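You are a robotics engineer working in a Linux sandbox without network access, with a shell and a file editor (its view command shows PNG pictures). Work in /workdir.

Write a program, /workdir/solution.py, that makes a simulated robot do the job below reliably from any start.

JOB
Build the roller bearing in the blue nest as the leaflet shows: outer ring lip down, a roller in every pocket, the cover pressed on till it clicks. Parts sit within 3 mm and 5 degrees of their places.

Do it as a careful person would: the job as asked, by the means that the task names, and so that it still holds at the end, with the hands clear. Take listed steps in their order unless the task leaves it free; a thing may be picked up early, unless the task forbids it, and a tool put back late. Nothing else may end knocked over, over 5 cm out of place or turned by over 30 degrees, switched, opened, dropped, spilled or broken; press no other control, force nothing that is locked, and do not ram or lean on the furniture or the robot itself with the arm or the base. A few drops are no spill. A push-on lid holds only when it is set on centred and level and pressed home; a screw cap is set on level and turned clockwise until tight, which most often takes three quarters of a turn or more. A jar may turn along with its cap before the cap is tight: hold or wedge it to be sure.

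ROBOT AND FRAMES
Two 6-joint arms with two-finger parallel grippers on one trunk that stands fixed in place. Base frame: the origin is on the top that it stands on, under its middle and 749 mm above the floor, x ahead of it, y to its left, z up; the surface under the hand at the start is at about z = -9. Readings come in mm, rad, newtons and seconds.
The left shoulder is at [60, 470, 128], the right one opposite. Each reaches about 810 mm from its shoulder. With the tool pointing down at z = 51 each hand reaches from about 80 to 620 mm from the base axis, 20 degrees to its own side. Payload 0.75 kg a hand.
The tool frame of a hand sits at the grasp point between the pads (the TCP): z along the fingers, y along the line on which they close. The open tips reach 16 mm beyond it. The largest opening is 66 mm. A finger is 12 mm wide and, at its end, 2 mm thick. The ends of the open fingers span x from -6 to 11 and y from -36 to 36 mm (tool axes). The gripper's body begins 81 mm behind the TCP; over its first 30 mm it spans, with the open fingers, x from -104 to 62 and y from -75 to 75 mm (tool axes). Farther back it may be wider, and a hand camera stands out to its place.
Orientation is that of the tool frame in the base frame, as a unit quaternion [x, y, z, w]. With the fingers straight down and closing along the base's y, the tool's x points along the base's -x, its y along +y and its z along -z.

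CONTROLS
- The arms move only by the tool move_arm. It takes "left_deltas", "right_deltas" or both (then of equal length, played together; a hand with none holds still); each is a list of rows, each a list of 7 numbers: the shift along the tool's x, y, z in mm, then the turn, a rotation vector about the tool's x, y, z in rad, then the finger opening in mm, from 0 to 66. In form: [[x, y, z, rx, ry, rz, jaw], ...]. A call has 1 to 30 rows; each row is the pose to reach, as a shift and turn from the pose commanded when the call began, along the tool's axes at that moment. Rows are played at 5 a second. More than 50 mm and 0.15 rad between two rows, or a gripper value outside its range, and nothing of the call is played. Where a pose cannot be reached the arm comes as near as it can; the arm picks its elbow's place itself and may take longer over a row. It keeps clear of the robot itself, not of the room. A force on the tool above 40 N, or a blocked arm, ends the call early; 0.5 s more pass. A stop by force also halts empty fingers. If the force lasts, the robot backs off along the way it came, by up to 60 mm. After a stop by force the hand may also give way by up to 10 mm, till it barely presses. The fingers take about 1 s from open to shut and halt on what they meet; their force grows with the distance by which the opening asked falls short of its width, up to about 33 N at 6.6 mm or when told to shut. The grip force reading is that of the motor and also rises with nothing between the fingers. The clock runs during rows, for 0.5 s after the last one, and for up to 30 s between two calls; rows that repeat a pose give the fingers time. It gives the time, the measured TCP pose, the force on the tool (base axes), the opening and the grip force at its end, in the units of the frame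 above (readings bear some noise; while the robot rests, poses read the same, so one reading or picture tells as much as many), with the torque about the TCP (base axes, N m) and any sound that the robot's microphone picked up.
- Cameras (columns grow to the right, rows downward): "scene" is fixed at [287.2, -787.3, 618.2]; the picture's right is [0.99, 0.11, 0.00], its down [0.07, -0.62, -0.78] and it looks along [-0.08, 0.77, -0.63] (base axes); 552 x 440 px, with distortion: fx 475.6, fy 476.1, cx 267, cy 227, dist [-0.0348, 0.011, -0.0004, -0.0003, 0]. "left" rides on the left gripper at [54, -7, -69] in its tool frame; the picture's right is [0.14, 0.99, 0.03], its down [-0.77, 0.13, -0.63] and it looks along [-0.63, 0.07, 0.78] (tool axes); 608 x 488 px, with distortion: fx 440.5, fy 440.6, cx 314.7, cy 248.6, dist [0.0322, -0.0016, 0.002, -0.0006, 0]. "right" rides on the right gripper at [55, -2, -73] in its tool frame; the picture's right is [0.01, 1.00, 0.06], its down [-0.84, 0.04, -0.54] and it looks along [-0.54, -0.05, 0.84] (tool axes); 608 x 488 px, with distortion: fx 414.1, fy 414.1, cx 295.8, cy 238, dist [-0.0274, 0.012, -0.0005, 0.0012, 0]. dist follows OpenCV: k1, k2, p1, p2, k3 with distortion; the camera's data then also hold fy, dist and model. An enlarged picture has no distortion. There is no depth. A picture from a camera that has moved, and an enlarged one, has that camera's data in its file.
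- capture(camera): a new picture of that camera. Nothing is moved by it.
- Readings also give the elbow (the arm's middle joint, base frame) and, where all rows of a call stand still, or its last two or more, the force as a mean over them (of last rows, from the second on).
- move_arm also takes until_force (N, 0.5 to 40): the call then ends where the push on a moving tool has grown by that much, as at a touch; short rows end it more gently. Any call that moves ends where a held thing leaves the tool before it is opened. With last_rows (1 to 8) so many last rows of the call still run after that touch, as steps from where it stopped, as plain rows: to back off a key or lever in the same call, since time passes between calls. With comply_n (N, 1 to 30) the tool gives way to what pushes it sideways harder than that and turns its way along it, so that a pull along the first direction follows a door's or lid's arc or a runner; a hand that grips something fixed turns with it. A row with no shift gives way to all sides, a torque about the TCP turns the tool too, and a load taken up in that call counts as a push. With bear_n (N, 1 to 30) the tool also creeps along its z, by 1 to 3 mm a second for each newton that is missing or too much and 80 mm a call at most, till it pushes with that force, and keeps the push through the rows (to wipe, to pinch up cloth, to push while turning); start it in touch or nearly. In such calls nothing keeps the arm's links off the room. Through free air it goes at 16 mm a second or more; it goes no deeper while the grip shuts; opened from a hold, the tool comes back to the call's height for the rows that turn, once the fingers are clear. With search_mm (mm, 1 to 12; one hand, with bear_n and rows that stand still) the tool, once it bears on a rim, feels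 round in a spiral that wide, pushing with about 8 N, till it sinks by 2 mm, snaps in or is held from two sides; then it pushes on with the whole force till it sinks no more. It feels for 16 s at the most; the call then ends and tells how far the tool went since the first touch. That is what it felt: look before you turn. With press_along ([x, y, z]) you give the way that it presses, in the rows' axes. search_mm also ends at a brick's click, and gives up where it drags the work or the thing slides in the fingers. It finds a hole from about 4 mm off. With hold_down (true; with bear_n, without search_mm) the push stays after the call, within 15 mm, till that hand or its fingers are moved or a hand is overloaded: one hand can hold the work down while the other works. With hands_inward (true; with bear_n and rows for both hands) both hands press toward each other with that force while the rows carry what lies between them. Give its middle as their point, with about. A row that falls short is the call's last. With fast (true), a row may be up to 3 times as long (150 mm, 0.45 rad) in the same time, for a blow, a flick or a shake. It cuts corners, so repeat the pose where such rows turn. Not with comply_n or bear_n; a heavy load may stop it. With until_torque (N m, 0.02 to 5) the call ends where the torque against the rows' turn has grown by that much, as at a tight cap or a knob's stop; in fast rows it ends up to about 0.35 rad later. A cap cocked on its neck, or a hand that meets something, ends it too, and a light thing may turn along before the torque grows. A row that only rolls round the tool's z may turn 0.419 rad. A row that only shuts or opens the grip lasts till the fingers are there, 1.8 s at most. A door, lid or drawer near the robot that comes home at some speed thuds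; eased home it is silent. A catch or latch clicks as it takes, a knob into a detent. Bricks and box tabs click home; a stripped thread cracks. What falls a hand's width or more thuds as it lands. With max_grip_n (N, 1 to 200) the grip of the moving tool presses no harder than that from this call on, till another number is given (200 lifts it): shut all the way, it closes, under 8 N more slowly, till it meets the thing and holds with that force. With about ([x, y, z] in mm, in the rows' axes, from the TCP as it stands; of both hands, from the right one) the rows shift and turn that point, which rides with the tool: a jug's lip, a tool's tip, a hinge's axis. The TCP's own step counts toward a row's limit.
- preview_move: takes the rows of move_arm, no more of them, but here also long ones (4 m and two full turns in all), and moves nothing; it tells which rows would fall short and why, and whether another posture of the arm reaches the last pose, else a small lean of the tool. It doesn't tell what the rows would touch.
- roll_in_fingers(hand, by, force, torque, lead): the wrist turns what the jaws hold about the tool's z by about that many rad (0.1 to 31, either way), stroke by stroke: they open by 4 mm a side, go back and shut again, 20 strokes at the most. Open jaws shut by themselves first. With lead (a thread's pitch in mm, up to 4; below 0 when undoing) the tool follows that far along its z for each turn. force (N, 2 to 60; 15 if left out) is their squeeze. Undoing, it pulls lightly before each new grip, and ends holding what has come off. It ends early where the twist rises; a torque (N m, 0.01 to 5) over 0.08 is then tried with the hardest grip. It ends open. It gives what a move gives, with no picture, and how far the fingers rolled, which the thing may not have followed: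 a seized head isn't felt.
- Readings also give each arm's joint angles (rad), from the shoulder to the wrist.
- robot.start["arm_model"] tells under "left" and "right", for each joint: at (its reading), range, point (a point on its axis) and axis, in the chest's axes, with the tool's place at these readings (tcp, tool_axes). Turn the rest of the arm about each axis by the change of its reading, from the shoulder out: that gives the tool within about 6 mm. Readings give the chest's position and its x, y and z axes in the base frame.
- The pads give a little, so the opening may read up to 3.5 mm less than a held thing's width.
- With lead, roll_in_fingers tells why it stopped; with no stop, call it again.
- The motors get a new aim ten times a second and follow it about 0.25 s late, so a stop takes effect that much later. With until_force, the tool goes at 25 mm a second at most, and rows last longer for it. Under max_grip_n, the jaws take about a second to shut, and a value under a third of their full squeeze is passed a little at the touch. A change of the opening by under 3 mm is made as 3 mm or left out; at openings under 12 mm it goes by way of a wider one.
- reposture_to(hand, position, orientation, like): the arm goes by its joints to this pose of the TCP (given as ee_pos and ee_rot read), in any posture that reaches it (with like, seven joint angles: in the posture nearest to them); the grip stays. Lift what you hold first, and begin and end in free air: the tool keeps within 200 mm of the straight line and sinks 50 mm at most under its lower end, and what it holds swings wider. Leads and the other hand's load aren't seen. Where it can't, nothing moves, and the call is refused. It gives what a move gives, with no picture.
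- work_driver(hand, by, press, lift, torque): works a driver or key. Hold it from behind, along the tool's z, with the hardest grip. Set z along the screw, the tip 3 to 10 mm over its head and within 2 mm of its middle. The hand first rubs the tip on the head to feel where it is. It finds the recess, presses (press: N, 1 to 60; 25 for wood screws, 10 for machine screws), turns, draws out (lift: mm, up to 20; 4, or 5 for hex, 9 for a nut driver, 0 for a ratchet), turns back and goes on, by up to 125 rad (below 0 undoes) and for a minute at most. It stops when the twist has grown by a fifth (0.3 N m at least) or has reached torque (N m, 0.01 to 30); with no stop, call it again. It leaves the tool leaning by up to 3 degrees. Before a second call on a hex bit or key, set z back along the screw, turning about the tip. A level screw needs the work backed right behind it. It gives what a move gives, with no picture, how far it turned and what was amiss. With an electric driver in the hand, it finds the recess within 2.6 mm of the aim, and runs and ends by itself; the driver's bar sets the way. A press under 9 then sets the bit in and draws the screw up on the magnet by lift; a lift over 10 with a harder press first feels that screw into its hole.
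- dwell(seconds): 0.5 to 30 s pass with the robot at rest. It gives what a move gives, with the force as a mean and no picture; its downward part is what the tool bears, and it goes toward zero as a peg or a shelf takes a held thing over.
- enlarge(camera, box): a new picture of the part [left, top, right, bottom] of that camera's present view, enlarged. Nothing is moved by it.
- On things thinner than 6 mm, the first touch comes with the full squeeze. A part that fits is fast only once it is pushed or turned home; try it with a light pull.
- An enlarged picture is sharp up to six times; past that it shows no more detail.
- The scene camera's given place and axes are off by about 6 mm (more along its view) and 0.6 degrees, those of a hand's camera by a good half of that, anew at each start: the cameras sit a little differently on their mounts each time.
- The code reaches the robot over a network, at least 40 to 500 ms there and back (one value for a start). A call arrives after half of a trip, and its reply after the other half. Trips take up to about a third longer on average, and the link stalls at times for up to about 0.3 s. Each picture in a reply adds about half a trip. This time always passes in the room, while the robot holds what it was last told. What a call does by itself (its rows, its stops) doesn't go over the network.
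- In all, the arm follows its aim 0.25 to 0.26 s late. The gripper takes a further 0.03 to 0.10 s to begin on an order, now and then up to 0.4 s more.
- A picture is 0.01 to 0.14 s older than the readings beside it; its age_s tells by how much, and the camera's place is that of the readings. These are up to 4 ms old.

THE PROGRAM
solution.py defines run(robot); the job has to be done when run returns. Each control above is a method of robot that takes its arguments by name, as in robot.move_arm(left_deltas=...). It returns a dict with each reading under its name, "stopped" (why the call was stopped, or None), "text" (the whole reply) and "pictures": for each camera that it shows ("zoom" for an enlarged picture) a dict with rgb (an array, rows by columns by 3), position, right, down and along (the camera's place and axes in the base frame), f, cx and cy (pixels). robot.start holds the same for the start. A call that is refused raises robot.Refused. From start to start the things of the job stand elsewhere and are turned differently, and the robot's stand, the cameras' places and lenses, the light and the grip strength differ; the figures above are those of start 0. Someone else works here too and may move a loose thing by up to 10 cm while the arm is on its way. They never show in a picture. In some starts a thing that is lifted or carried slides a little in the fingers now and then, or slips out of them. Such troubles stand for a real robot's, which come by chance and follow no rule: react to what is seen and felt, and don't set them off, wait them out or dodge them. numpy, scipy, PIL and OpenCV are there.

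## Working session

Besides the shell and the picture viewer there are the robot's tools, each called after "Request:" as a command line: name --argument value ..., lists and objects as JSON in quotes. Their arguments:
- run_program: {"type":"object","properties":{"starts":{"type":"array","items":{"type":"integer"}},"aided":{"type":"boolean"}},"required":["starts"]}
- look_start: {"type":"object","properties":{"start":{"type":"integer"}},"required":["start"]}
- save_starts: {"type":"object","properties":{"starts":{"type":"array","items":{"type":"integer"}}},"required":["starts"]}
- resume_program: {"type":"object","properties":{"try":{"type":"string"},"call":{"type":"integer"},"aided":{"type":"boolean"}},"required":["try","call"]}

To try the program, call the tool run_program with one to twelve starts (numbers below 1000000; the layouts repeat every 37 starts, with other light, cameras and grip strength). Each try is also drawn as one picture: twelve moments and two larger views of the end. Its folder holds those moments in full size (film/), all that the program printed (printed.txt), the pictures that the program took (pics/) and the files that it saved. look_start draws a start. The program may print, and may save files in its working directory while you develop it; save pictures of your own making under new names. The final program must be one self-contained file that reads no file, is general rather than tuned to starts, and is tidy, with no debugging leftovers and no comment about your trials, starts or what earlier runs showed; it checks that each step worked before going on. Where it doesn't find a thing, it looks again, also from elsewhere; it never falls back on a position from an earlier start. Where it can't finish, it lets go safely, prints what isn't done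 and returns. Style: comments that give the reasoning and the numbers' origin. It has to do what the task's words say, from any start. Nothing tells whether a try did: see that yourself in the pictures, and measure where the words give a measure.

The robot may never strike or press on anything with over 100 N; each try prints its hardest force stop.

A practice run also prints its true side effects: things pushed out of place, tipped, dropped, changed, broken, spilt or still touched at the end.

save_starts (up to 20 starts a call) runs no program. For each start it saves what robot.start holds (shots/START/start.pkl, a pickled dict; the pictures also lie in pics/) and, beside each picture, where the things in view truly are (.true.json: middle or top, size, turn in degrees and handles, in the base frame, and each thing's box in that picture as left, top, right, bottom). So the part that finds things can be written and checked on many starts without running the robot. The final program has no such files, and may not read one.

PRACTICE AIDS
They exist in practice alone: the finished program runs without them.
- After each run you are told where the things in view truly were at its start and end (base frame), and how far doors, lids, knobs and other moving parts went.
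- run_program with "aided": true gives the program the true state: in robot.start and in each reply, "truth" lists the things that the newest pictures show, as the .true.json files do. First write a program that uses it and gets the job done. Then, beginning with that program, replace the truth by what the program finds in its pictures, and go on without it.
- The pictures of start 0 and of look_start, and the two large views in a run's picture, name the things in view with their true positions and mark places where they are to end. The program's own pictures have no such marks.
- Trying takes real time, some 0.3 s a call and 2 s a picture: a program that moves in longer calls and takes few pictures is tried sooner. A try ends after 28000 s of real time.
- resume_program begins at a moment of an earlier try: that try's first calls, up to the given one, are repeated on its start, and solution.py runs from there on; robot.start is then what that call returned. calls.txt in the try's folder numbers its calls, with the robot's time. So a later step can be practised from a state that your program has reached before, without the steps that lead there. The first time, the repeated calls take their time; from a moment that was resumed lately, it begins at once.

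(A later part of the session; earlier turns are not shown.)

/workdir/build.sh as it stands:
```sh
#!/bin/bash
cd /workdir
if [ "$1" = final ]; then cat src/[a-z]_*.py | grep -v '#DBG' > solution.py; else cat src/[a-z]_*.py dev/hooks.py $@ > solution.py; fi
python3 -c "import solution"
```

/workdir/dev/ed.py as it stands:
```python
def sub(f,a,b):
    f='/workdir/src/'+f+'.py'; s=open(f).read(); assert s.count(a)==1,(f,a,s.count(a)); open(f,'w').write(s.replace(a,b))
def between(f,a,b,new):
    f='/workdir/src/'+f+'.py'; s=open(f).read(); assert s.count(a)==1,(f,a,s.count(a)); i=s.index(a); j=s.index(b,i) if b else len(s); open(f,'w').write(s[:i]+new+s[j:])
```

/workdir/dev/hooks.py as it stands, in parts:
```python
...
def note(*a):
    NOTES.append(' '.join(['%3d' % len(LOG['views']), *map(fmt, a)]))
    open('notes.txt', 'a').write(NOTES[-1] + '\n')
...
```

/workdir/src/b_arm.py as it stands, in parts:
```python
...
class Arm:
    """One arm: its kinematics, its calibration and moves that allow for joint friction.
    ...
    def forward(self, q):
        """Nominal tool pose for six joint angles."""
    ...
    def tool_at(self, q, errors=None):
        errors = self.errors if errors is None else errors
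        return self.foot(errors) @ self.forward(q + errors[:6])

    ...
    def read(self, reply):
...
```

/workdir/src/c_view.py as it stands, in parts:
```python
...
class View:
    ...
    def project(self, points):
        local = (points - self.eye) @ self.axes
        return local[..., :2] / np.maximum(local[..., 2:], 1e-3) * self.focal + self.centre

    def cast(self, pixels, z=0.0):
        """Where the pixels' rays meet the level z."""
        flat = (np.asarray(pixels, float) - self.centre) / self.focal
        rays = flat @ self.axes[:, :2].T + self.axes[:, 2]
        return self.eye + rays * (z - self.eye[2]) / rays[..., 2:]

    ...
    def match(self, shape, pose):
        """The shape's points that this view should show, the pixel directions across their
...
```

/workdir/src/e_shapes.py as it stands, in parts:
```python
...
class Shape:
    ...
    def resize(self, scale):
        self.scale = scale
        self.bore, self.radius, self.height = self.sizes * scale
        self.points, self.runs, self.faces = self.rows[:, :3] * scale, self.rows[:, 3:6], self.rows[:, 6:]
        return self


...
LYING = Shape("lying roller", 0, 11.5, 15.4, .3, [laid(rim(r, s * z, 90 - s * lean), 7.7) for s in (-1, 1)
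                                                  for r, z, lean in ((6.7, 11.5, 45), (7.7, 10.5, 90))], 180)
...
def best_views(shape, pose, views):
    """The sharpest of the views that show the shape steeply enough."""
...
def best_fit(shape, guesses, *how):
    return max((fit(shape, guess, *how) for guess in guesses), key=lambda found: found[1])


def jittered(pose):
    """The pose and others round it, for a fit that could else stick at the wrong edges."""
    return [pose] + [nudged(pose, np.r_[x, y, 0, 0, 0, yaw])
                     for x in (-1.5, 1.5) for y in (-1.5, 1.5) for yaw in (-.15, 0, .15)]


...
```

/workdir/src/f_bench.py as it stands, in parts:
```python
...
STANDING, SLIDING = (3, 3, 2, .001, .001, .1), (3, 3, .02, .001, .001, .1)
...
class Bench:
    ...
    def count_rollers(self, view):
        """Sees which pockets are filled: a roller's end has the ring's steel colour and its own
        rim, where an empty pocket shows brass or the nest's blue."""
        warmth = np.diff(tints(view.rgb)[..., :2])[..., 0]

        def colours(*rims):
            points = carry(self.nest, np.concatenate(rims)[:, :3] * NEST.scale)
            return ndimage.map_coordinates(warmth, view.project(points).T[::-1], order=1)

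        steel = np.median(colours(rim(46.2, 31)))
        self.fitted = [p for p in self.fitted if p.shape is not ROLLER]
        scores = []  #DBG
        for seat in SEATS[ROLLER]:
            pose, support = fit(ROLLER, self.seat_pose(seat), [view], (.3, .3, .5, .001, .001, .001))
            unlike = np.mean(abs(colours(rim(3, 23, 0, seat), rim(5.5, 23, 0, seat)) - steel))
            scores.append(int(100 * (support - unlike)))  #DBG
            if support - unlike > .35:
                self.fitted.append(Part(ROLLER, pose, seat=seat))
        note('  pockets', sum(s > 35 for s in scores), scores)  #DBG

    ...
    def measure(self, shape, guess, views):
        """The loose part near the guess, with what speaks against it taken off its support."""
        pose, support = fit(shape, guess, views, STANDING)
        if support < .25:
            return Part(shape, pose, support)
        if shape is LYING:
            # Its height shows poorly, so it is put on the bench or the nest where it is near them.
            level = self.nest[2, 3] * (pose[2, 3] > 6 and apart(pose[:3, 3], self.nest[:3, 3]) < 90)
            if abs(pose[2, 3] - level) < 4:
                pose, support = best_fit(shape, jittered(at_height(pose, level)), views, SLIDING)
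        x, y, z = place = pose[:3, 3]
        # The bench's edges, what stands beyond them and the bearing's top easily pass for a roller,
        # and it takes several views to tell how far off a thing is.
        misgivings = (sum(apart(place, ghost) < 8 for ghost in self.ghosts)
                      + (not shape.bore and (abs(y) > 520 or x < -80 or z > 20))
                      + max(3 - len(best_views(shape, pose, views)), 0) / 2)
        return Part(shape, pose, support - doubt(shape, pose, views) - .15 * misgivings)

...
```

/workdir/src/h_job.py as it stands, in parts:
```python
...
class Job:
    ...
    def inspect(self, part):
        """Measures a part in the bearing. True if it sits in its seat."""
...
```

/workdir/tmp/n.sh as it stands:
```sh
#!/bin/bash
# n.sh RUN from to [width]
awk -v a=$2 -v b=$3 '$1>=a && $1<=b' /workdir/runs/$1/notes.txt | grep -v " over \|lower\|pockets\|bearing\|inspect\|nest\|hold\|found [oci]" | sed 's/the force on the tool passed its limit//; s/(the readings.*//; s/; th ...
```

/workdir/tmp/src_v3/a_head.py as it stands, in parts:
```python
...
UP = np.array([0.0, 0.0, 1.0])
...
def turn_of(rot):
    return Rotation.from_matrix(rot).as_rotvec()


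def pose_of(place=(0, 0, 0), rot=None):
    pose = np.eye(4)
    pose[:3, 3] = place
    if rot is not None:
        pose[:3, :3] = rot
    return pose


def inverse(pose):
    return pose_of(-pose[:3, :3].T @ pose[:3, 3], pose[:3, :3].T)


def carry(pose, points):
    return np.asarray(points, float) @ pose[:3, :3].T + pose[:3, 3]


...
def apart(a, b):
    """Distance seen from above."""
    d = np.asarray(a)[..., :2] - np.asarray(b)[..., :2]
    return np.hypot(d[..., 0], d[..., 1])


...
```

```bash
cd /workdir && cp -r src tmp/src_v4 && ls runs/024_start36/film | head -20 && cat > tmp/leaf.py <<'EOF'
import cv2,glob,numpy as np
I=[]
for d in sorted(glob.glob('/workdir/runs/02[234]_*')):
    f=sorted(glob.glob(d+'/film/*'))
    f=[x for x in f if 'right' not in x and 'left' not in x]
    im=cv2.imread(f[11] if len(f)>11 else f[-1])
    g=im.min(2); m=(g>np.percentile(g,96)*.88).astype(np.uint8)
    m=cv2.morphologyEx(m,cv2.MORPH_OPEN,np.ones((2,2)))
    c=max(cv2.findContours(m,cv2.RETR_EXTERNAL,cv2.CHAIN_APPROX_NONE)[0],key=cv2.contourArea)
    x,y,w,h=cv2.boundingRect(c)
    o=cv2.resize(im[y:y+h,x:x+w],(260,300),interpolation=cv2.INTER_CUBIC); cv2.putText(o,d.split('start')[1],(2,290),0,.6,(0,255,255),2); I.append(o)
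I+=[I[0]*0]*(28-len(I))
cv2.imwrite('/workdir/tmp/m1.png',np.vstack([np.hstack(I[i:i+7]) for i in range(0,28,7)]))
EOF
python3 tmp/leaf.py
```

```text
00_0s.png
01_23s.png
02_47s.png
03_89s.png
04_113s.png
05_183s.png
06_235s.png
07_295s.png
08_364s.png
09_500s.png
10_620s.png
11_754s.png
```

View /workdir/tmp/m1.png

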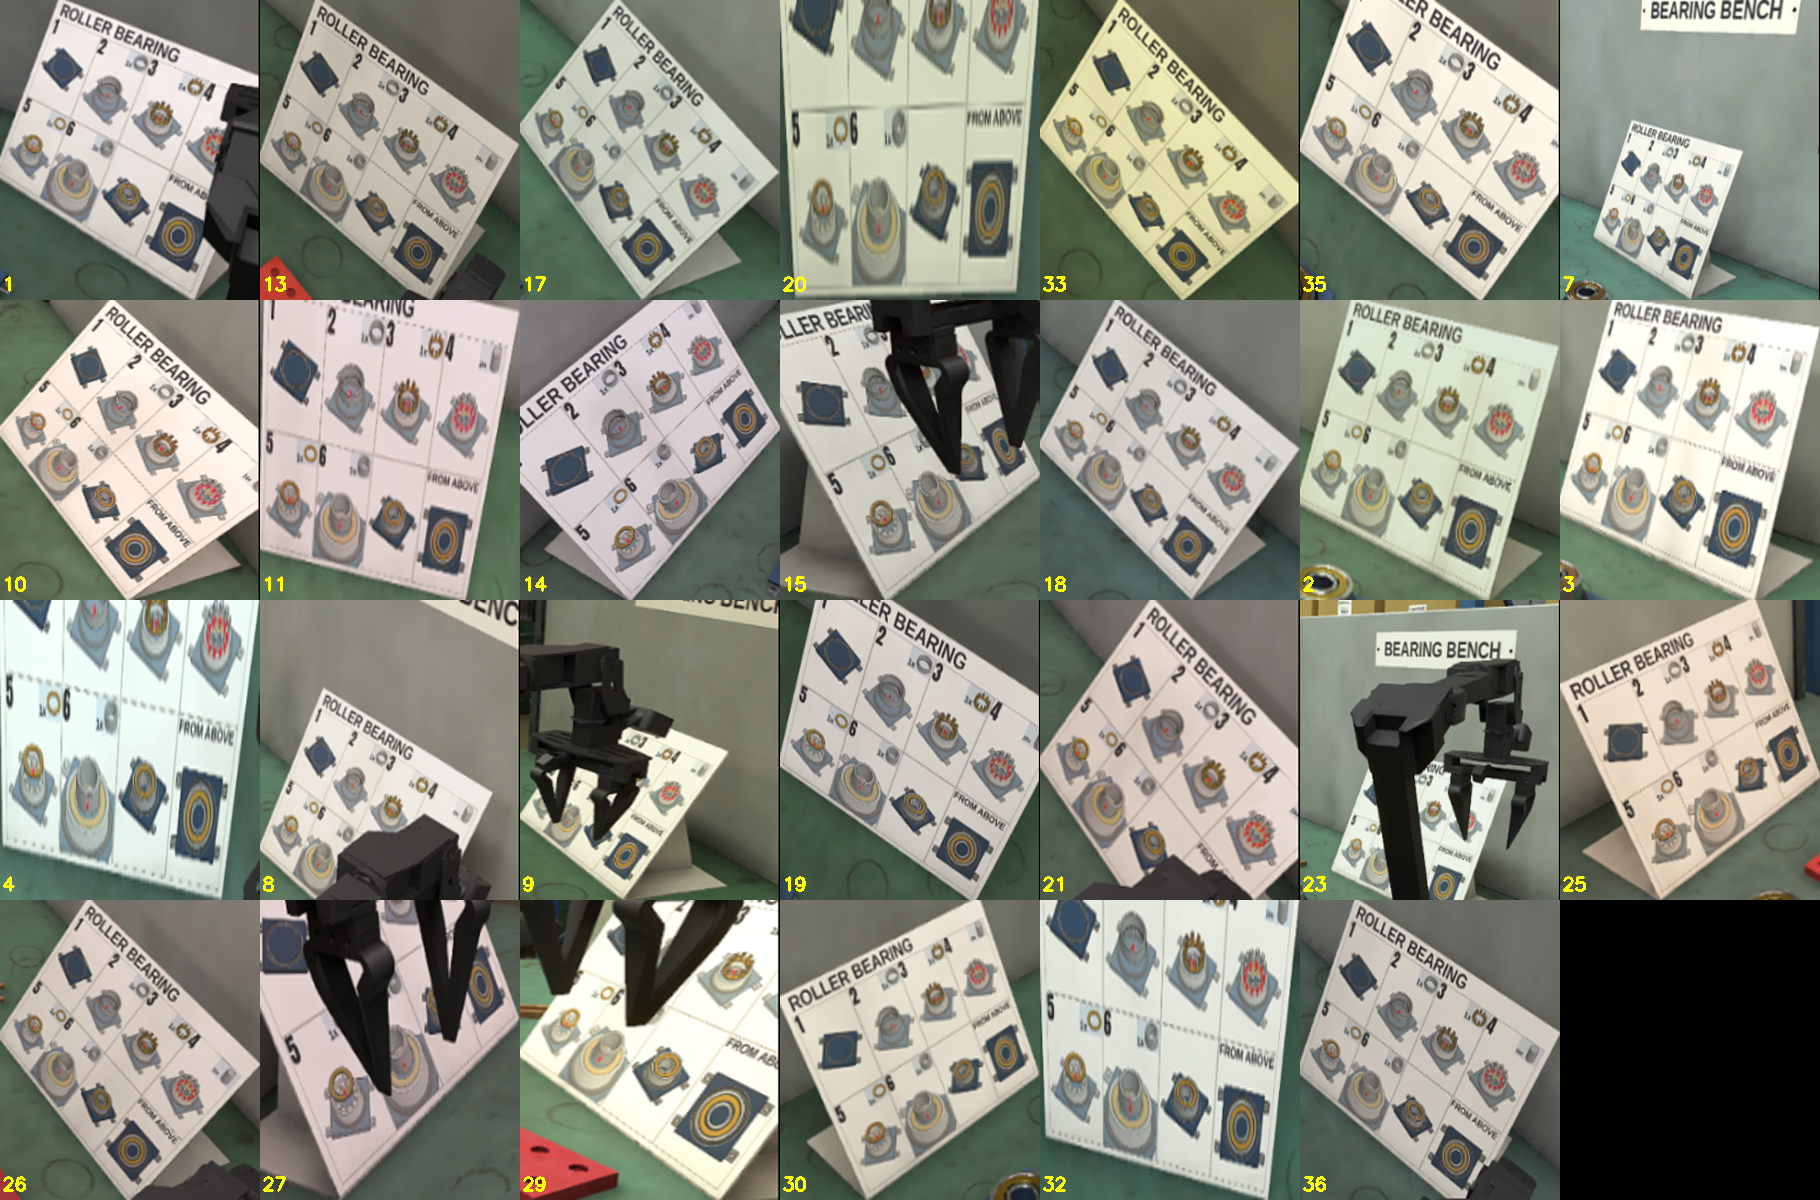

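```bash
cd /workdir && cat > tmp/marg.py <<'EOF'
import glob,re,sys,numpy as np
from collections import defaultdict
M=defaultdict(list)
for d in sorted(sum([glob.glob(f'/workdir/runs/{r}_*') for r in sys.argv[1:]],[])):
    cur=None; tag=d.split('/')[-1].replace('start','')
    try: L=open(d+'/notes.txt').read().strip().split('\n')
    except: continue
    for i,l in enumerate(L):
        w=l.replace('[',' ').replace(']',' ').split(); n=int(w[0]); nxt=L[i+1] if i+1<len(L) else ''
        num=[float(x) for x in w[1:] if re.match(r'-?\d+\.?\d*$',x)]
        t=f'{tag}:{n}'
        if w[1]=='TAKE': cur=w[2]; M['cost '+cur].append((num[6],t))
        if w[1]=='lip': M['lip'].append((num[0],t))
        if w[1]=='see' and 'TROUBLE' not in nxt: M['see '+cur].append((num[3]-num[4],t))
        if w[1]=='see' and 'TROUBLE' in nxt: M['gone '+cur].append((num[3]-num[4],t))
        if w[1]=='found' and n==46 and w[2] not in ('roller','lying') and w[2] not in L[i-1]: M['found '+w[2]].append((num[3],t))
        if w[1]=='hold': M['hold '+cur].append((max(num[7],num[14]),t))
        if w[1]=='nest': M['nest '+cur].append((num[3],t))
        if w[1]=='shut': M['shut '+cur].append((num[0],t))
        if w[1]=='inspect': M['insp '+cur].append((num[4],t))
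        if w[1]=='pockets':
            for s in num[1:]: M['pocket '+('full' if s>35 else 'empty')].append((s,t))
        if w[1]=='press' and cur=='cover' and 'press' not in nxt and '!' not in nxt: M['click'].append((num[0],t))
for k in sorted(M):
    v=sorted(M[k]); print(k,len(v),'|',*['%.2f(%s)'%x for x in v[:2]],'| %.2f |'%v[len(v)//2][0],'%.2f(%s)'%v[-1])
EOF
python3 tmp/marg.py 022 023 024; tmp/n.sh 024_start26 128 142
```

```text
click 27 | 12.00(022_13:100) 12.00(022_17:111) | 17.00 | 21.00(022_20:107)
cost cage 27 | 2.12(024_29:56) 2.19(022_7:56) | 2.77 | 9.79(022_33:56)
cost cover 27 | 2.19(023_3:85) 2.56(024_27:85) | 3.50 | 10.70(022_33:93)
cost inner 28 | 2.19(023_3:89) 2.21(023_2:89) | 3.47 | 8.17(024_23:93)
cost lying 16 | 4.37(024_29:97) 4.56(022_20:97) | 5.75 | 19.72(024_26:90)
cost outer 28 | 2.24(022_13:61) 2.25(024_29:53) | 2.77 | 7.03(023_4:49)
cost roller 296 | 1.94(024_29:59) 1.97(024_29:69) | 3.41 | 27.70(023_9:58)
found cage 27 | 0.51(023_11:46) 0.55(024_30:46) | 0.62 | 0.68(022_13:46)
found cover 27 | 0.72(023_11:46) 0.75(022_1:46) | 0.79 | 0.86(022_35:46)
found inner 27 | 0.63(022_1:46) 0.65(024_30:46) | 0.76 | 0.82(024_27:46)
found outer 27 | 0.55(024_30:46) 0.60(023_11:46) | 0.69 | 0.81(024_27:46)
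gone lying 1 | -0.34(022_35:92) | -0.34 | -0.34(022_35:92)
gone outer 1 | 0.06(024_32:50) | 0.06 | 0.06(024_32:50)
gone roller 6 | -0.94(023_14:50) -0.51(023_8:56) | -0.32 | 0.08(022_17:54)
hold cage 27 | 0.68(023_4:54) 0.72(024_21:54) | 0.84 | 0.89(024_29:58)
hold cover 27 | 0.75(024_32:94) 0.78(022_1:87) | 0.86 | 0.92(024_29:116)
hold inner 27 | 0.74(024_23:95) 0.81(022_17:114) | 0.88 | 0.93(022_20:110)
hold outer 27 | 0.74(023_9:51) 0.75(024_30:51) | 0.85 | 0.89(022_7:55)
hold roller 270 | 0.59(023_9:69) 0.59(024_27:66) | 0.78 | 0.87(024_26:89)
insp cage 29 | 0.77(024_30:55) 0.81(022_1:55) | 0.90 | 0.94(024_27:55)
insp cover 54 | 0.85(023_11:99) 0.87(024_21:89) | 0.94 | 0.96(024_26:145)
insp inner 32 | 0.88(023_4:92) 0.88(023_9:92) | 0.92 | 0.94(024_30:93)
insp outer 27 | 0.82(024_23:56) 0.86(023_9:52) | 0.93 | 0.96(024_29:56)
insp roller 270 | 0.49(023_9:58) 0.55(023_15:61) | 0.75 | 0.86(024_19:70)
lip 27 | 0.75(024_30:50) 0.83(023_9:50) | 0.88 | 0.93(023_2:50)
nest cage 27 | 0.33(022_35:54) 0.33(023_8:54) | 0.47 | 0.69(023_14:65)
nest cover 27 | 0.22(024_19:87) 0.24(022_13:99) | 0.38 | 0.55(023_4:87)
nest inner 27 | 0.33(024_26:148) 0.35(024_19:91) | 0.47 | 0.58(024_27:91)
nest outer 27 | 0.64(023_4:51) 0.65(023_9:51) | 0.76 | 0.81(023_15:51)
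nest roller 270 | 0.49(022_13:93) 0.53(024_27:63) | 0.72 | 0.87(022_20:57)
pocket empty 1217 | -164.00(023_18:77) -162.00(024_21:67) | -55.00 | 7.00(024_25:65)
pocket full 1503 | 41.00(024_30:86) 47.00(023_15:61) | 69.00 | 84.00(024_36:83)
see cage 27 | 0.83(023_11:57) 0.85(022_1:53) | 0.91 | 0.93(023_18:53)
see cover 27 | 0.76(023_11:97) 0.80(022_7:102) | 0.92 | 0.96(024_36:98)
see inner 28 | 0.85(023_9:90) 0.90(023_18:97) | 0.94 | 0.96(023_3:90)
see lying 15 | 0.67(024_29:98) 0.67(022_17:98) | 0.78 | 0.85(022_20:91)
see outer 27 | 0.82(023_9:50) 0.84(024_23:54) | 0.91 | 0.96(024_25:54)
see roller 290 | 0.55(024_26:133) 0.57(024_29:67) | 0.85 | 0.87(024_36:50)
shut cage 27 | -2.83(024_23:57) -2.79(022_17:68) | -2.63 | -2.43(023_15:53)
shut cover 27 | -1.00(022_35:114) -1.00(023_15:86) | -0.58 | -0.02(024_25:90)
shut inner 28 | -0.56(024_23:94) -0.45(023_18:97) | -0.16 | 0.10(023_4:90)
shut lying 15 | -1.63(022_35:107) -1.61(022_7:84) | -1.44 | -1.33(024_29:98)
shut outer 27 | -0.53(022_13:62) -0.50(024_30:50) | -0.18 | 0.19(023_2:50)
shut roller 290 | -15.32(024_26:133) -1.78(023_8:63) | -1.47 | -1.33(024_29:85)
132 found roller [26.9 -250.0 7.7] 0.52
132 TAKE roller [26.9 -250.0 7.7] -> [310.7 57.8 15.2] right 6.86 lean 24.00 roll [-3.00 -10.00]
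133   see [2.6 -9.0 0.0] 0.55 0.00
133   at grip [0.3 -0.3 -0.7 -0.2 -0.2 -0.0]
133   shut -15.32
133 TROUBLE the fingers did not close on the roller
139 found roller [25.2 -249.9 -0.3] 0.74
139 TAKE roller [25.2 -249.9 -0.3] -> [310.7 57.8 15.2] right 6.86 lean 24.00 roll [-2.00 -10.00]
140   see [-0.2 0.4 0.0] 0.83 0.00
140   at grip [-0.4 0.1 -0.3 -0.3 -0.2 0.6]
140   shut -1.42
142 TAKE cover [526.3 318.7 12.4] -> [278.1 69.1 38.0] left 3.62 lean 0.00 roll [82.00 4.00]
```

```bash
cd /workdir && cat tmp/slips.py; python3 tmp/slips.py 019 020 021 022 023 024 | cut -c1-170
```

```text
import sys; sys.path[:0]=['/workdir/dev']
from lib import *
import re
for f in sorted(sum([glob.glob(f'/workdir/runs/{a}*/log.pkl') for a in sys.argv[1:]],[])):
    D=pickle.load(open(f,'rb')); r=Fake(); r.start=D['start']; A={h:Arm(r,h) for h in('left','right')}
    for a,e in zip(A.values(),D['errors']): a.errors=e
    S_=D['sends']; tip=lambda s:carry(A[s[0]].tool_at(s[2]),TIP); tm=lambda s:float(re.search(r'time_s: ([\d.]+)',s[5])[1]); o=[]
    for i,s in enumerate(S_):
        if 'left the tool' in s[5]:
            j=i-1
            while abs(S_[j-1][3]-S_[j][3])<3: j-=1
            o.append('w%.0f +%.1fs up%.0f side%.0f nest%.0f'%(S_[j][3],tm(s)-tm(S_[j]),tip(s)[2]-tip(S_[j])[2],apart(tip(s),tip(S_[j])),apart(tip(s),D['nest'][:3,3])))
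    if o: print(f.split('/')[-2],' | '.join(o))
019_start12 w8 +2.6s up63 side4 nest411 | w8 +16.1s up26 side3 nest420
019_start22 w14 +2.3s up60 side1 nest211 | w12 +1.9s up50 side1 nest343
019_start35 w7 +2.5s up58 side1 nest392
020_start12 w8 +2.2s up62 side5 nest410 | w14 +2.3s up59 side0 nest331 | w54 +2.3s up67 side2 nest157
020_start16 w14 +2.6s up59 side2 nest169 | w14 +4.6s up59 side131 nest35 | w22 +2.4s up48 side1 nest7 | w14 +2.3s up61 side1 nest198 | w14 +2.5s up62 side1 nest124
020_start35 w7 +3.0s up61 side1 nest392 | w14 +5.3s up59 side195 nest35
020_start5 w8 +2.4s up66 side2 nest144
021_start20 w8 +2.2s up71 side4 nest183 | w14 +2.6s up60 side2 nest123
021_start33 w14 +4.1s up59 side84 nest36 | w14 +2.2s up58 side1 nest403
021_start35 w14 +2.4s up59 side1 nest88
021_start6 w14 +2.1s up49 side1 nest45 | w14 +2.1s up58 side2 nest110
021_start7 w13 +2.2s up59 side2 nest134
022_start20 w14 +2.4s up60 side2 nest212
022_start35 w14 +8.8s up69 side155 nest251
022_start7 w51 +2.1s up58 side1 nest153
024_start26 w14 +2.3s up60 side1 nest201
024_start29 w14 +2.3s up61 side3 nest207 | w14 +2.2s up60 side1 nest273
024_start36 w14 +2.1s up48 side1 nest69
```

```bash
cd /workdir && cat > dev/drops.py <<'EOF'


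# practice only: lets parts fall, to exercise the recovery
import inspect
_send = Arm.send
DR = {}
def send(self, aims, **options):
    if not DR:
        DR['rng'] = rng = np.random.default_rng(int(abs(self.robot.start['left_ee_pos'][0]) * 1000 + self.robot.start['pictures']['left']['rgb'].sum()) % 2 ** 31 + SEED)
        DR['todo'] = [list(d) for d in WANT(rng)]
    names = [f.function for f in inspect.stack(0)[:6]]
    stage = 'lift' if 'rise' in names and 'take' in names and 'settle' not in names else 'travel' if 'travel' in names and 'set_in' in names else None
    for d in DR['todo']:
        if self.part and d[0] == self.part.shape.name and d[1] == stage:
            d[2] -= 1
            if d[2] == 0:
                pts = [carry(self.tool_at(a), self.point) for a in aims]
                k = next(i for i, p in enumerate(pts) if np.linalg.norm(p - pts[-1]) <= d[3])
                note('DROP', d[0], d[1], d[3], pts[k])
                back = inverse(self.forward(self.aim))
                first = max(k - 20, 0)
                if first:
                    _send(self, aims[:first]); back = inverse(self.forward(self.aim))
                some = (aims + aims[-1:] * 4)[first:k + 4]
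                rows = [[*map(float, s[:3, 3]), *map(float, turn_of(s[:3, :3])), float(min(self.width + 8, 66) * (i + first >= k - 1))] for i, s in enumerate(back @ self.forward(a) for a in some)]
                self.read(self.robot.move_arm(**{self.hand + '_deltas': rows})); self.aim = some[-1]
                _send(self, [self.aim] * 3)
                return _send(self, [self.aim] * 3)
    return _send(self, aims, **options)
Arm.send = send
EOF
cat > tmp/want.py <<'EOF'
SEED = 0
def WANT(rng):
    return [('roller', 'travel', int(rng.integers(1, 4)), rng.uniform(0, 25)), ('roller', 'travel', int(rng.integers(5, 8)), rng.uniform(0, 25)), ('roller', 'travel', int(rng.integers(9, 12)), rng.uniform(0, 25)),
            ('cover', 'lift', 1, rng.uniform(0, 15)), ('inner ring', 'travel', 1, rng.uniform(0, 40))]
EOF
cat > tmp/e3.py <<'EOF'
import sys; sys.path[:0]=['/workdir/dev']
from ed import *
sub('f_bench','if support - unlike > .35:','if support - unlike > .25:')
sub('f_bench','sum(s > 35 for s in scores)','sum(s > 25 for s in scores)')
between('f_bench','''        if shape is LYING:
            # Its height shows poorly''','''        x, y, z = place = pose''','''        # Heights show poorly, so it is put on the bench where there is nothing else to stand on,
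        # and a lying roller also where it is near the level of the bench or the nest.
        level = self.nest[2, 3] * (pose[2, 3] > 6 and apart(pose[:3, 3], self.nest[:3, 3]) < 90)
        alone = apart(np.r_[self.fixed, self.rest], pose[:3, 3]).min() > 20
        if not shape.bore and (alone or shape is LYING and abs(pose[2, 3] - level) < 4):
            view, level = best_views(shape, guess, views)[0], level * (not alone)
            top = view.cast(view.project(carry(pose, shape.height * UP)), level + shape.height)
            guess = pose_of(top - shape.height * UP, pose[:3, :3])
            pose, support = best_fit(shape, jittered(guess) if shape is LYING else [guess], views, SLIDING)
''')
EOF
python3 tmp/e3.py && ./build.sh dev/drops.py tmp/want.py
```

```text
(no output)
```

Request:
run_program --starts '[0,1,22,24,31,34]'

```text
start 0: the program ran to its end; ended at 1062 s after 656 calls; force stops 0; side effects: none; picture: runs/025_start0/film.png
truly, at the start (base frame, mm): 
truly, at the end (base frame, mm): 
The bearing is built.
fitted 14 click True circles 5 presses 0 stops 0
 50 the fingers do not get round the outer ring
 63 the roller slipped out of the fingers
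 89 the roller slipped out of the fingers
117 the cover slipped out of the fingers
128 the inner ring slipped out of the fingers

start 1: the program ran to its end; ended at 1197 s after 639 calls; force stops 0; side effects: none; picture: runs/025_start1/film.png
truly, at the start (base frame, mm): 
truly, at the end (base frame, mm): 
The bearing is built.
fitted 14 click True circles 1 presses 0 stops 0
 56 the roller slipped out of the fingers
 79 the roller slipped out of the fingers
111 the roller slipped out of the fingers
126 the cover slipped out of the fingers
137 the inner ring slipped out of the fingers

start 22: the program ran to its end; ended at 1143 s after 711 calls; force stops 0; side effects: none; picture: runs/025_start22/film.png
truly, at the start (base frame, mm): 
truly, at the end (base frame, mm): outer ring middle [280.0, -17.0, 20.0], turned 135.0 degrees; brass cage middle [280.0, -17.0, 18.0], turned 23.0 degrees; bearing roller middle [297.0, 12.0, 19.0], turned -20.0 degrees; bearing roller middle [303.0, -43.0, 19.0], turned -101.0 degrees; bearing roller middle [311.0, -4.0, 19.0], turned -151.0 degrees; bearing roller middle [249.0, -31.0, 19.0], turned -72.0 degrees; bearing roller middle [246.0, -10.0, 19.0], turned -155.0 degrees; bearing roller middle [263.0, -46.0, 19.0], turned -158.0 degrees; inner ring middle [280.0, -17.0, 20.0], turned -126.0 degrees; brass cage cover middle [280.0, -17.0, 33.0], turned -102.0 degrees; roller holder middle [269.0, -263.0, 1.0], turned -94.0 degrees; leaflet middle [575.0, -216.0, 131.0], turned -99.0 degrees; wooden rest middle [544.0, 237.0, 0.0], turned -79.0 degrees
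The bearing is built.
fitted 14 click True circles 2 presses 0 stops 0
 59 the roller slipped out of the fingers
 67 the roller slipped out of the fingers
 86 the roller slipped out of the fingers
 93 the roller slipped out of the fingers
101 the lying roller is not where it was seen
147 the cover slipped out of the fingers
158 the inner ring slipped out of the fingers

start 24: the program ran to its end; ended at 1291 s after 714 calls; force stops 0; side effects: none; picture: runs/025_start24/film.png
truly, at the start (base frame, mm): 
truly, at the end (base frame, mm): 
The bearing is built.
fitted 14 click True circles 1 presses 0 stops 0
 56 the roller slipped out of the fingers
 82 the roller slipped out of the fingers
110 the cover slipped out of the fingers
121 the inner ring slipped out of the fingers

start 31: the program ran to its end; ended at 2193 s after 1538 calls; force stops 0; side effects: none; picture: runs/025_start31/film.png
truly, at the start (base frame, mm): 
truly, at the end (base frame, mm): 
Stopped because no loose inner ring was found. Not done: 1 x inner ring.
fitted 13 click True circles 3 presses 0 stops 0
 62 the roller slipped out of the fingers
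 79 the roller slipped out of the fingers
118 the cover slipped out of the fingers
129 the inner ring slipped out of the fingers
170 no loose inner ring was found
211 no loose inner ring was found
252 no loose inner ring was found
293 no loose inner ring was found

start 34: the program ran to its end; ended at 1787 s after 1047 calls; force stops 1, the hardest at 48 N; side effects: none; picture: runs/025_start34/film.png
truly, at the start (base frame, mm): 
truly, at the end (base frame, mm): 
The bearing is built.
fitted 14 click True circles 9 presses 0 stops 1
 67 the roller slipped out of the fingers
 87 the roller slipped out of the fingers
105 the roller slipped out of the fingers
158 no loose roller was found
199 no loose roller was found
211 the fingers do not get round the lying roller
219 the fingers do not get round the lying roller
261 no loose roller was found
```

```bash
cd /workdir && tmp/n.sh 025_start0 49 51; for s in 0 1 22 24 31 34; do echo == $s; grep -A14 DROP runs/025_start$s/notes.txt | awk '/DROP/{if(l)print l; l=$1" "$3" ->"; k=$3; next} /found/ && ($0~"lying" || (k!="roller" && $0~k)){$1="";$2=""; l=l $0} END{print l}' | cut -c1-170; done; tmp/n.sh 025_start34 105 290 | grep -v "found roller\|way" | head -50
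```

```text
 49 TAKE outer ring [437.5 -140.6 -0.1] -> [286.2 -48.0 12.7] right 2.46 lean 0.00 roll [-25.00 -10.00]
 50   see [-0.3 -0.2 0.1] 0.92 0
 50   lip 0.92
 50   at grip [-1.8 -0.4 -3.4 -0.3 0.5 -0.3]
 50 TROUBLE the fingers do not get round the outer ring
== 0
63 roller ->
89 roller ->  lying roller [275.8 -50.2 12.5] 0.39  lying roller [245.6 -134.2 -0.0] 0.36
117 cover ->  cover [328.5 253.8 13.2] 0.77
128 inner ->  inner ring [282.5 106.1 -0.0] 0.89
== 1
56 roller ->  lying roller [42.7 -100.6 0.0] 0.42
79 roller ->  lying roller [36.8 -93.4 -0.0] 0.56  lying roller [187.7 -35.3 12.1] 0.42
111 roller ->  lying roller [305.6 -84.3 -0.0] 0.37
126 cover ->  cover [352.6 267.6 11.3] 0.80
137 inner ->  inner ring [190.9 -10.3 41.9] 0.73
== 22
59 roller ->  lying roller [385.8 26.7 -0.0] 0.55  lying roller [385.9 27.5 0.0] 0.55
93 roller ->  lying roller [386.4 27.8 0.0] 0.55  lying roller [269.4 -134.9 -0.0] 0.47  lying roller [480.9 16.0 -0.0] 0.54
147 cover ->  cover [546.3 238.2 12.8] 0.85
158 inner ->  inner ring [304.3 115.2 -0.1] 0.89
== 24
56 roller ->  lying roller [329.6 -164.2 -0.0] 0.45
82 roller ->  lying roller [329.8 -164.1 -0.0] 0.40
110 cover ->  cover [376.4 205.7 10.8] 0.82
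121 inner ->  inner ring [302.8 109.0 0.0] 0.82
== 31
62 roller ->  lying roller [347.1 -139.3 0.0] 0.44
79 roller ->  lying roller [254.7 -133.6 -0.0] 0.62  lying roller [343.9 -138.4 -0.0] 0.38
118 cover ->  cover [306.6 279.2 12.8] 0.83
129 inner ->  no loose inner ring was found  no loose inner ring was found  no loose inner ring was found  no loose inner ring was found
== 34
67 roller ->  lying roller [342.0 -75.3 -0.0] 0.45
87 roller ->  lying roller [378.6 -70.2 -0.0] 0.52  lying roller [342.2 -74.2 0.0] 0.51
105 roller ->  lying roller [342.2 -74.2 0.0] 0.37  lying roller [162.0 0.0 0.0] 0.68
291 cover ->  cover [438.0 319.8 12.1] 0.78
302 inner ->  inner ring [284.2 55.6 40.9] 0.76
105   see [-0.0 -0.4 0.0] 0.86 0.00
105   at grip [-0.6 -0.1 0.4 -0.0 0.0 -0.2]
105   shut -1.75
105 DROP roller travel 4.59 [311.4 68.5 75.7]
105 TROUBLE the roller slipped out of the fingers
112 found lying roller [342.2 -74.2 0.0] 0.37
112 upright costs 38.53
112 TAKE lying roller [342.2 -74.2 0.0] -> [160.0 0.0 0.0] right 6.90 lean 0.00 roll [-71.00 -11.00]
113   see [-0.4 -0.2 0.0] 0.68 0.00
113   at grip [0.1 0.1 1.1 0.0 -0.1 0.0]
113   shut -1.35
113   put down [-0.1 0.1 -0.3 -0.1 0.1 0.1]
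116 found lying roller [162.0 0.0 0.0] 0.68
116 upright costs 4.90
116 TAKE lying roller [162.0 0.0 0.0] -> [120.0 240.0 10.6] left 4.90 lean 42.00 roll [-105.00 2.00]
117   see [-0.3 -0.6 0.0] 0.74 0.00
117   at grip [0.3 0.4 -0.5 0.1 -0.1 0.1]
117   shut -1.75
117   put down [-0.2 -0.4 -0.3 0.2 0.1 -0.3]
120 TAKE roller [122.9 229.4 0.0] -> [310.3 69.4 14.6] left 2.37 lean 0.00 roll [4.00 -5.00]
121   see [-0.1 -0.3 0.0] 0.86 0.00
121   at grip [0.2 0.2 0.4 0.1 -0.2 0.0]
121   shut -1.35
158 TROUBLE no loose roller was found
199 TROUBLE no loose roller was found
210 found lying roller [281.5 52.6 11.4] 0.37
210 upright costs 69.16
210 TAKE lying roller [281.5 52.6 11.4] -> [180.0 140.0 0.0] left 43.08 lean 0.00 roll [-56.00 -38.00]
211   see [0.4 0.1 -0.0] 0.56 0.07
211    ! left stopped in row 3 (left hand):  at 48 N 
211   at grip [1.4 -3.3 20.2 -1.3 -0.8 -0.3]
211 TROUBLE the fingers do not get round the lying roller
218 found lying roller [281.9 52.7 11.4] 0.32
218 upright costs 72.30
218 TAKE lying roller [281.9 52.7 11.4] -> [180.0 140.0 0.0] left 44.19 lean 0.00 roll [-57.00 -37.00]
219   see [4.3 -2.5 0.0] 0.52 0.03
219   at grip [4.6 -2.4 5.0 -0.8 -0.6 0.3]
219 TROUBLE the fingers do not get round the lying roller
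261 TROUBLE no loose roller was found
267    ! right right hand out of reach, approached as far as the arm can: row 10 (row 10: the arm would meet the robot's body
272 found lying roller [288.6 49.3 11.4] 0.42
272 upright costs 68.45
272 TAKE lying roller [288.6 49.3 11.4] -> [140.0 160.0 0.0] left 26.76 lean 0.00 roll [-57.00 -29.00]
273   see [-0.3 -0.2 -0.0] 0.60 0.09
273   at grip [0.7 -0.3 0.7 -0.0 -0.1 0.4]
273   shut -1.35
273   put down [0.1 -0.1 -1.3 -0.0 -0.0 0.0]
276 found lying roller [140.0 158.9 0.0] 0.52
276 upright costs 4.82
276 TAKE lying roller [140.0 158.9 0.0] -> [120.0 220.0 10.6] left 4.82 lean 42.00 roll [-143.00 3.00]
```

```bash
cd /workdir && cat tmp/pics.py | head -20; python3 tmp/pics.py 4 .6 025_start31 136-139 && cp tmp/m1.png tmp/m2.png && python3 tmp/pics.py 4 .6 025_start34 124-128 211 219 273 && python3 -c "
import cv2,numpy as np
cv2.imwrite('tmp/m1.png',np.vstack([cv2.imread('tmp/m2.png'),cv2.imread('tmp/m1.png')]))"
```

```text
import sys,glob; sys.path[:0]=['/workdir/tmp']
from mont import mont
# usage: pics.py run cols scale n n a-b ...   (numbers as in printed.txt)
F=[];L=[]
cols,scale=int(sys.argv[1]),float(sys.argv[2])
for a in sys.argv[3:]:
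    if 'start' in a: run=a; fs=[f for f in sorted(glob.glob(f'/workdir/runs/{run}/pics/*.png'),key=lambda f:int(f.split('/')[-1].split('_')[0])) if '/000_' not in f]; continue
    r=[int(x) for x in a.split('-')]
    for i in range(r[0],r[-1]+1):
        if i<=len(fs): F.append(fs[i-1]); L.append(f'{run} {i}')
mont(F,'/workdir/tmp/m1.png',cols,scale,L)
```

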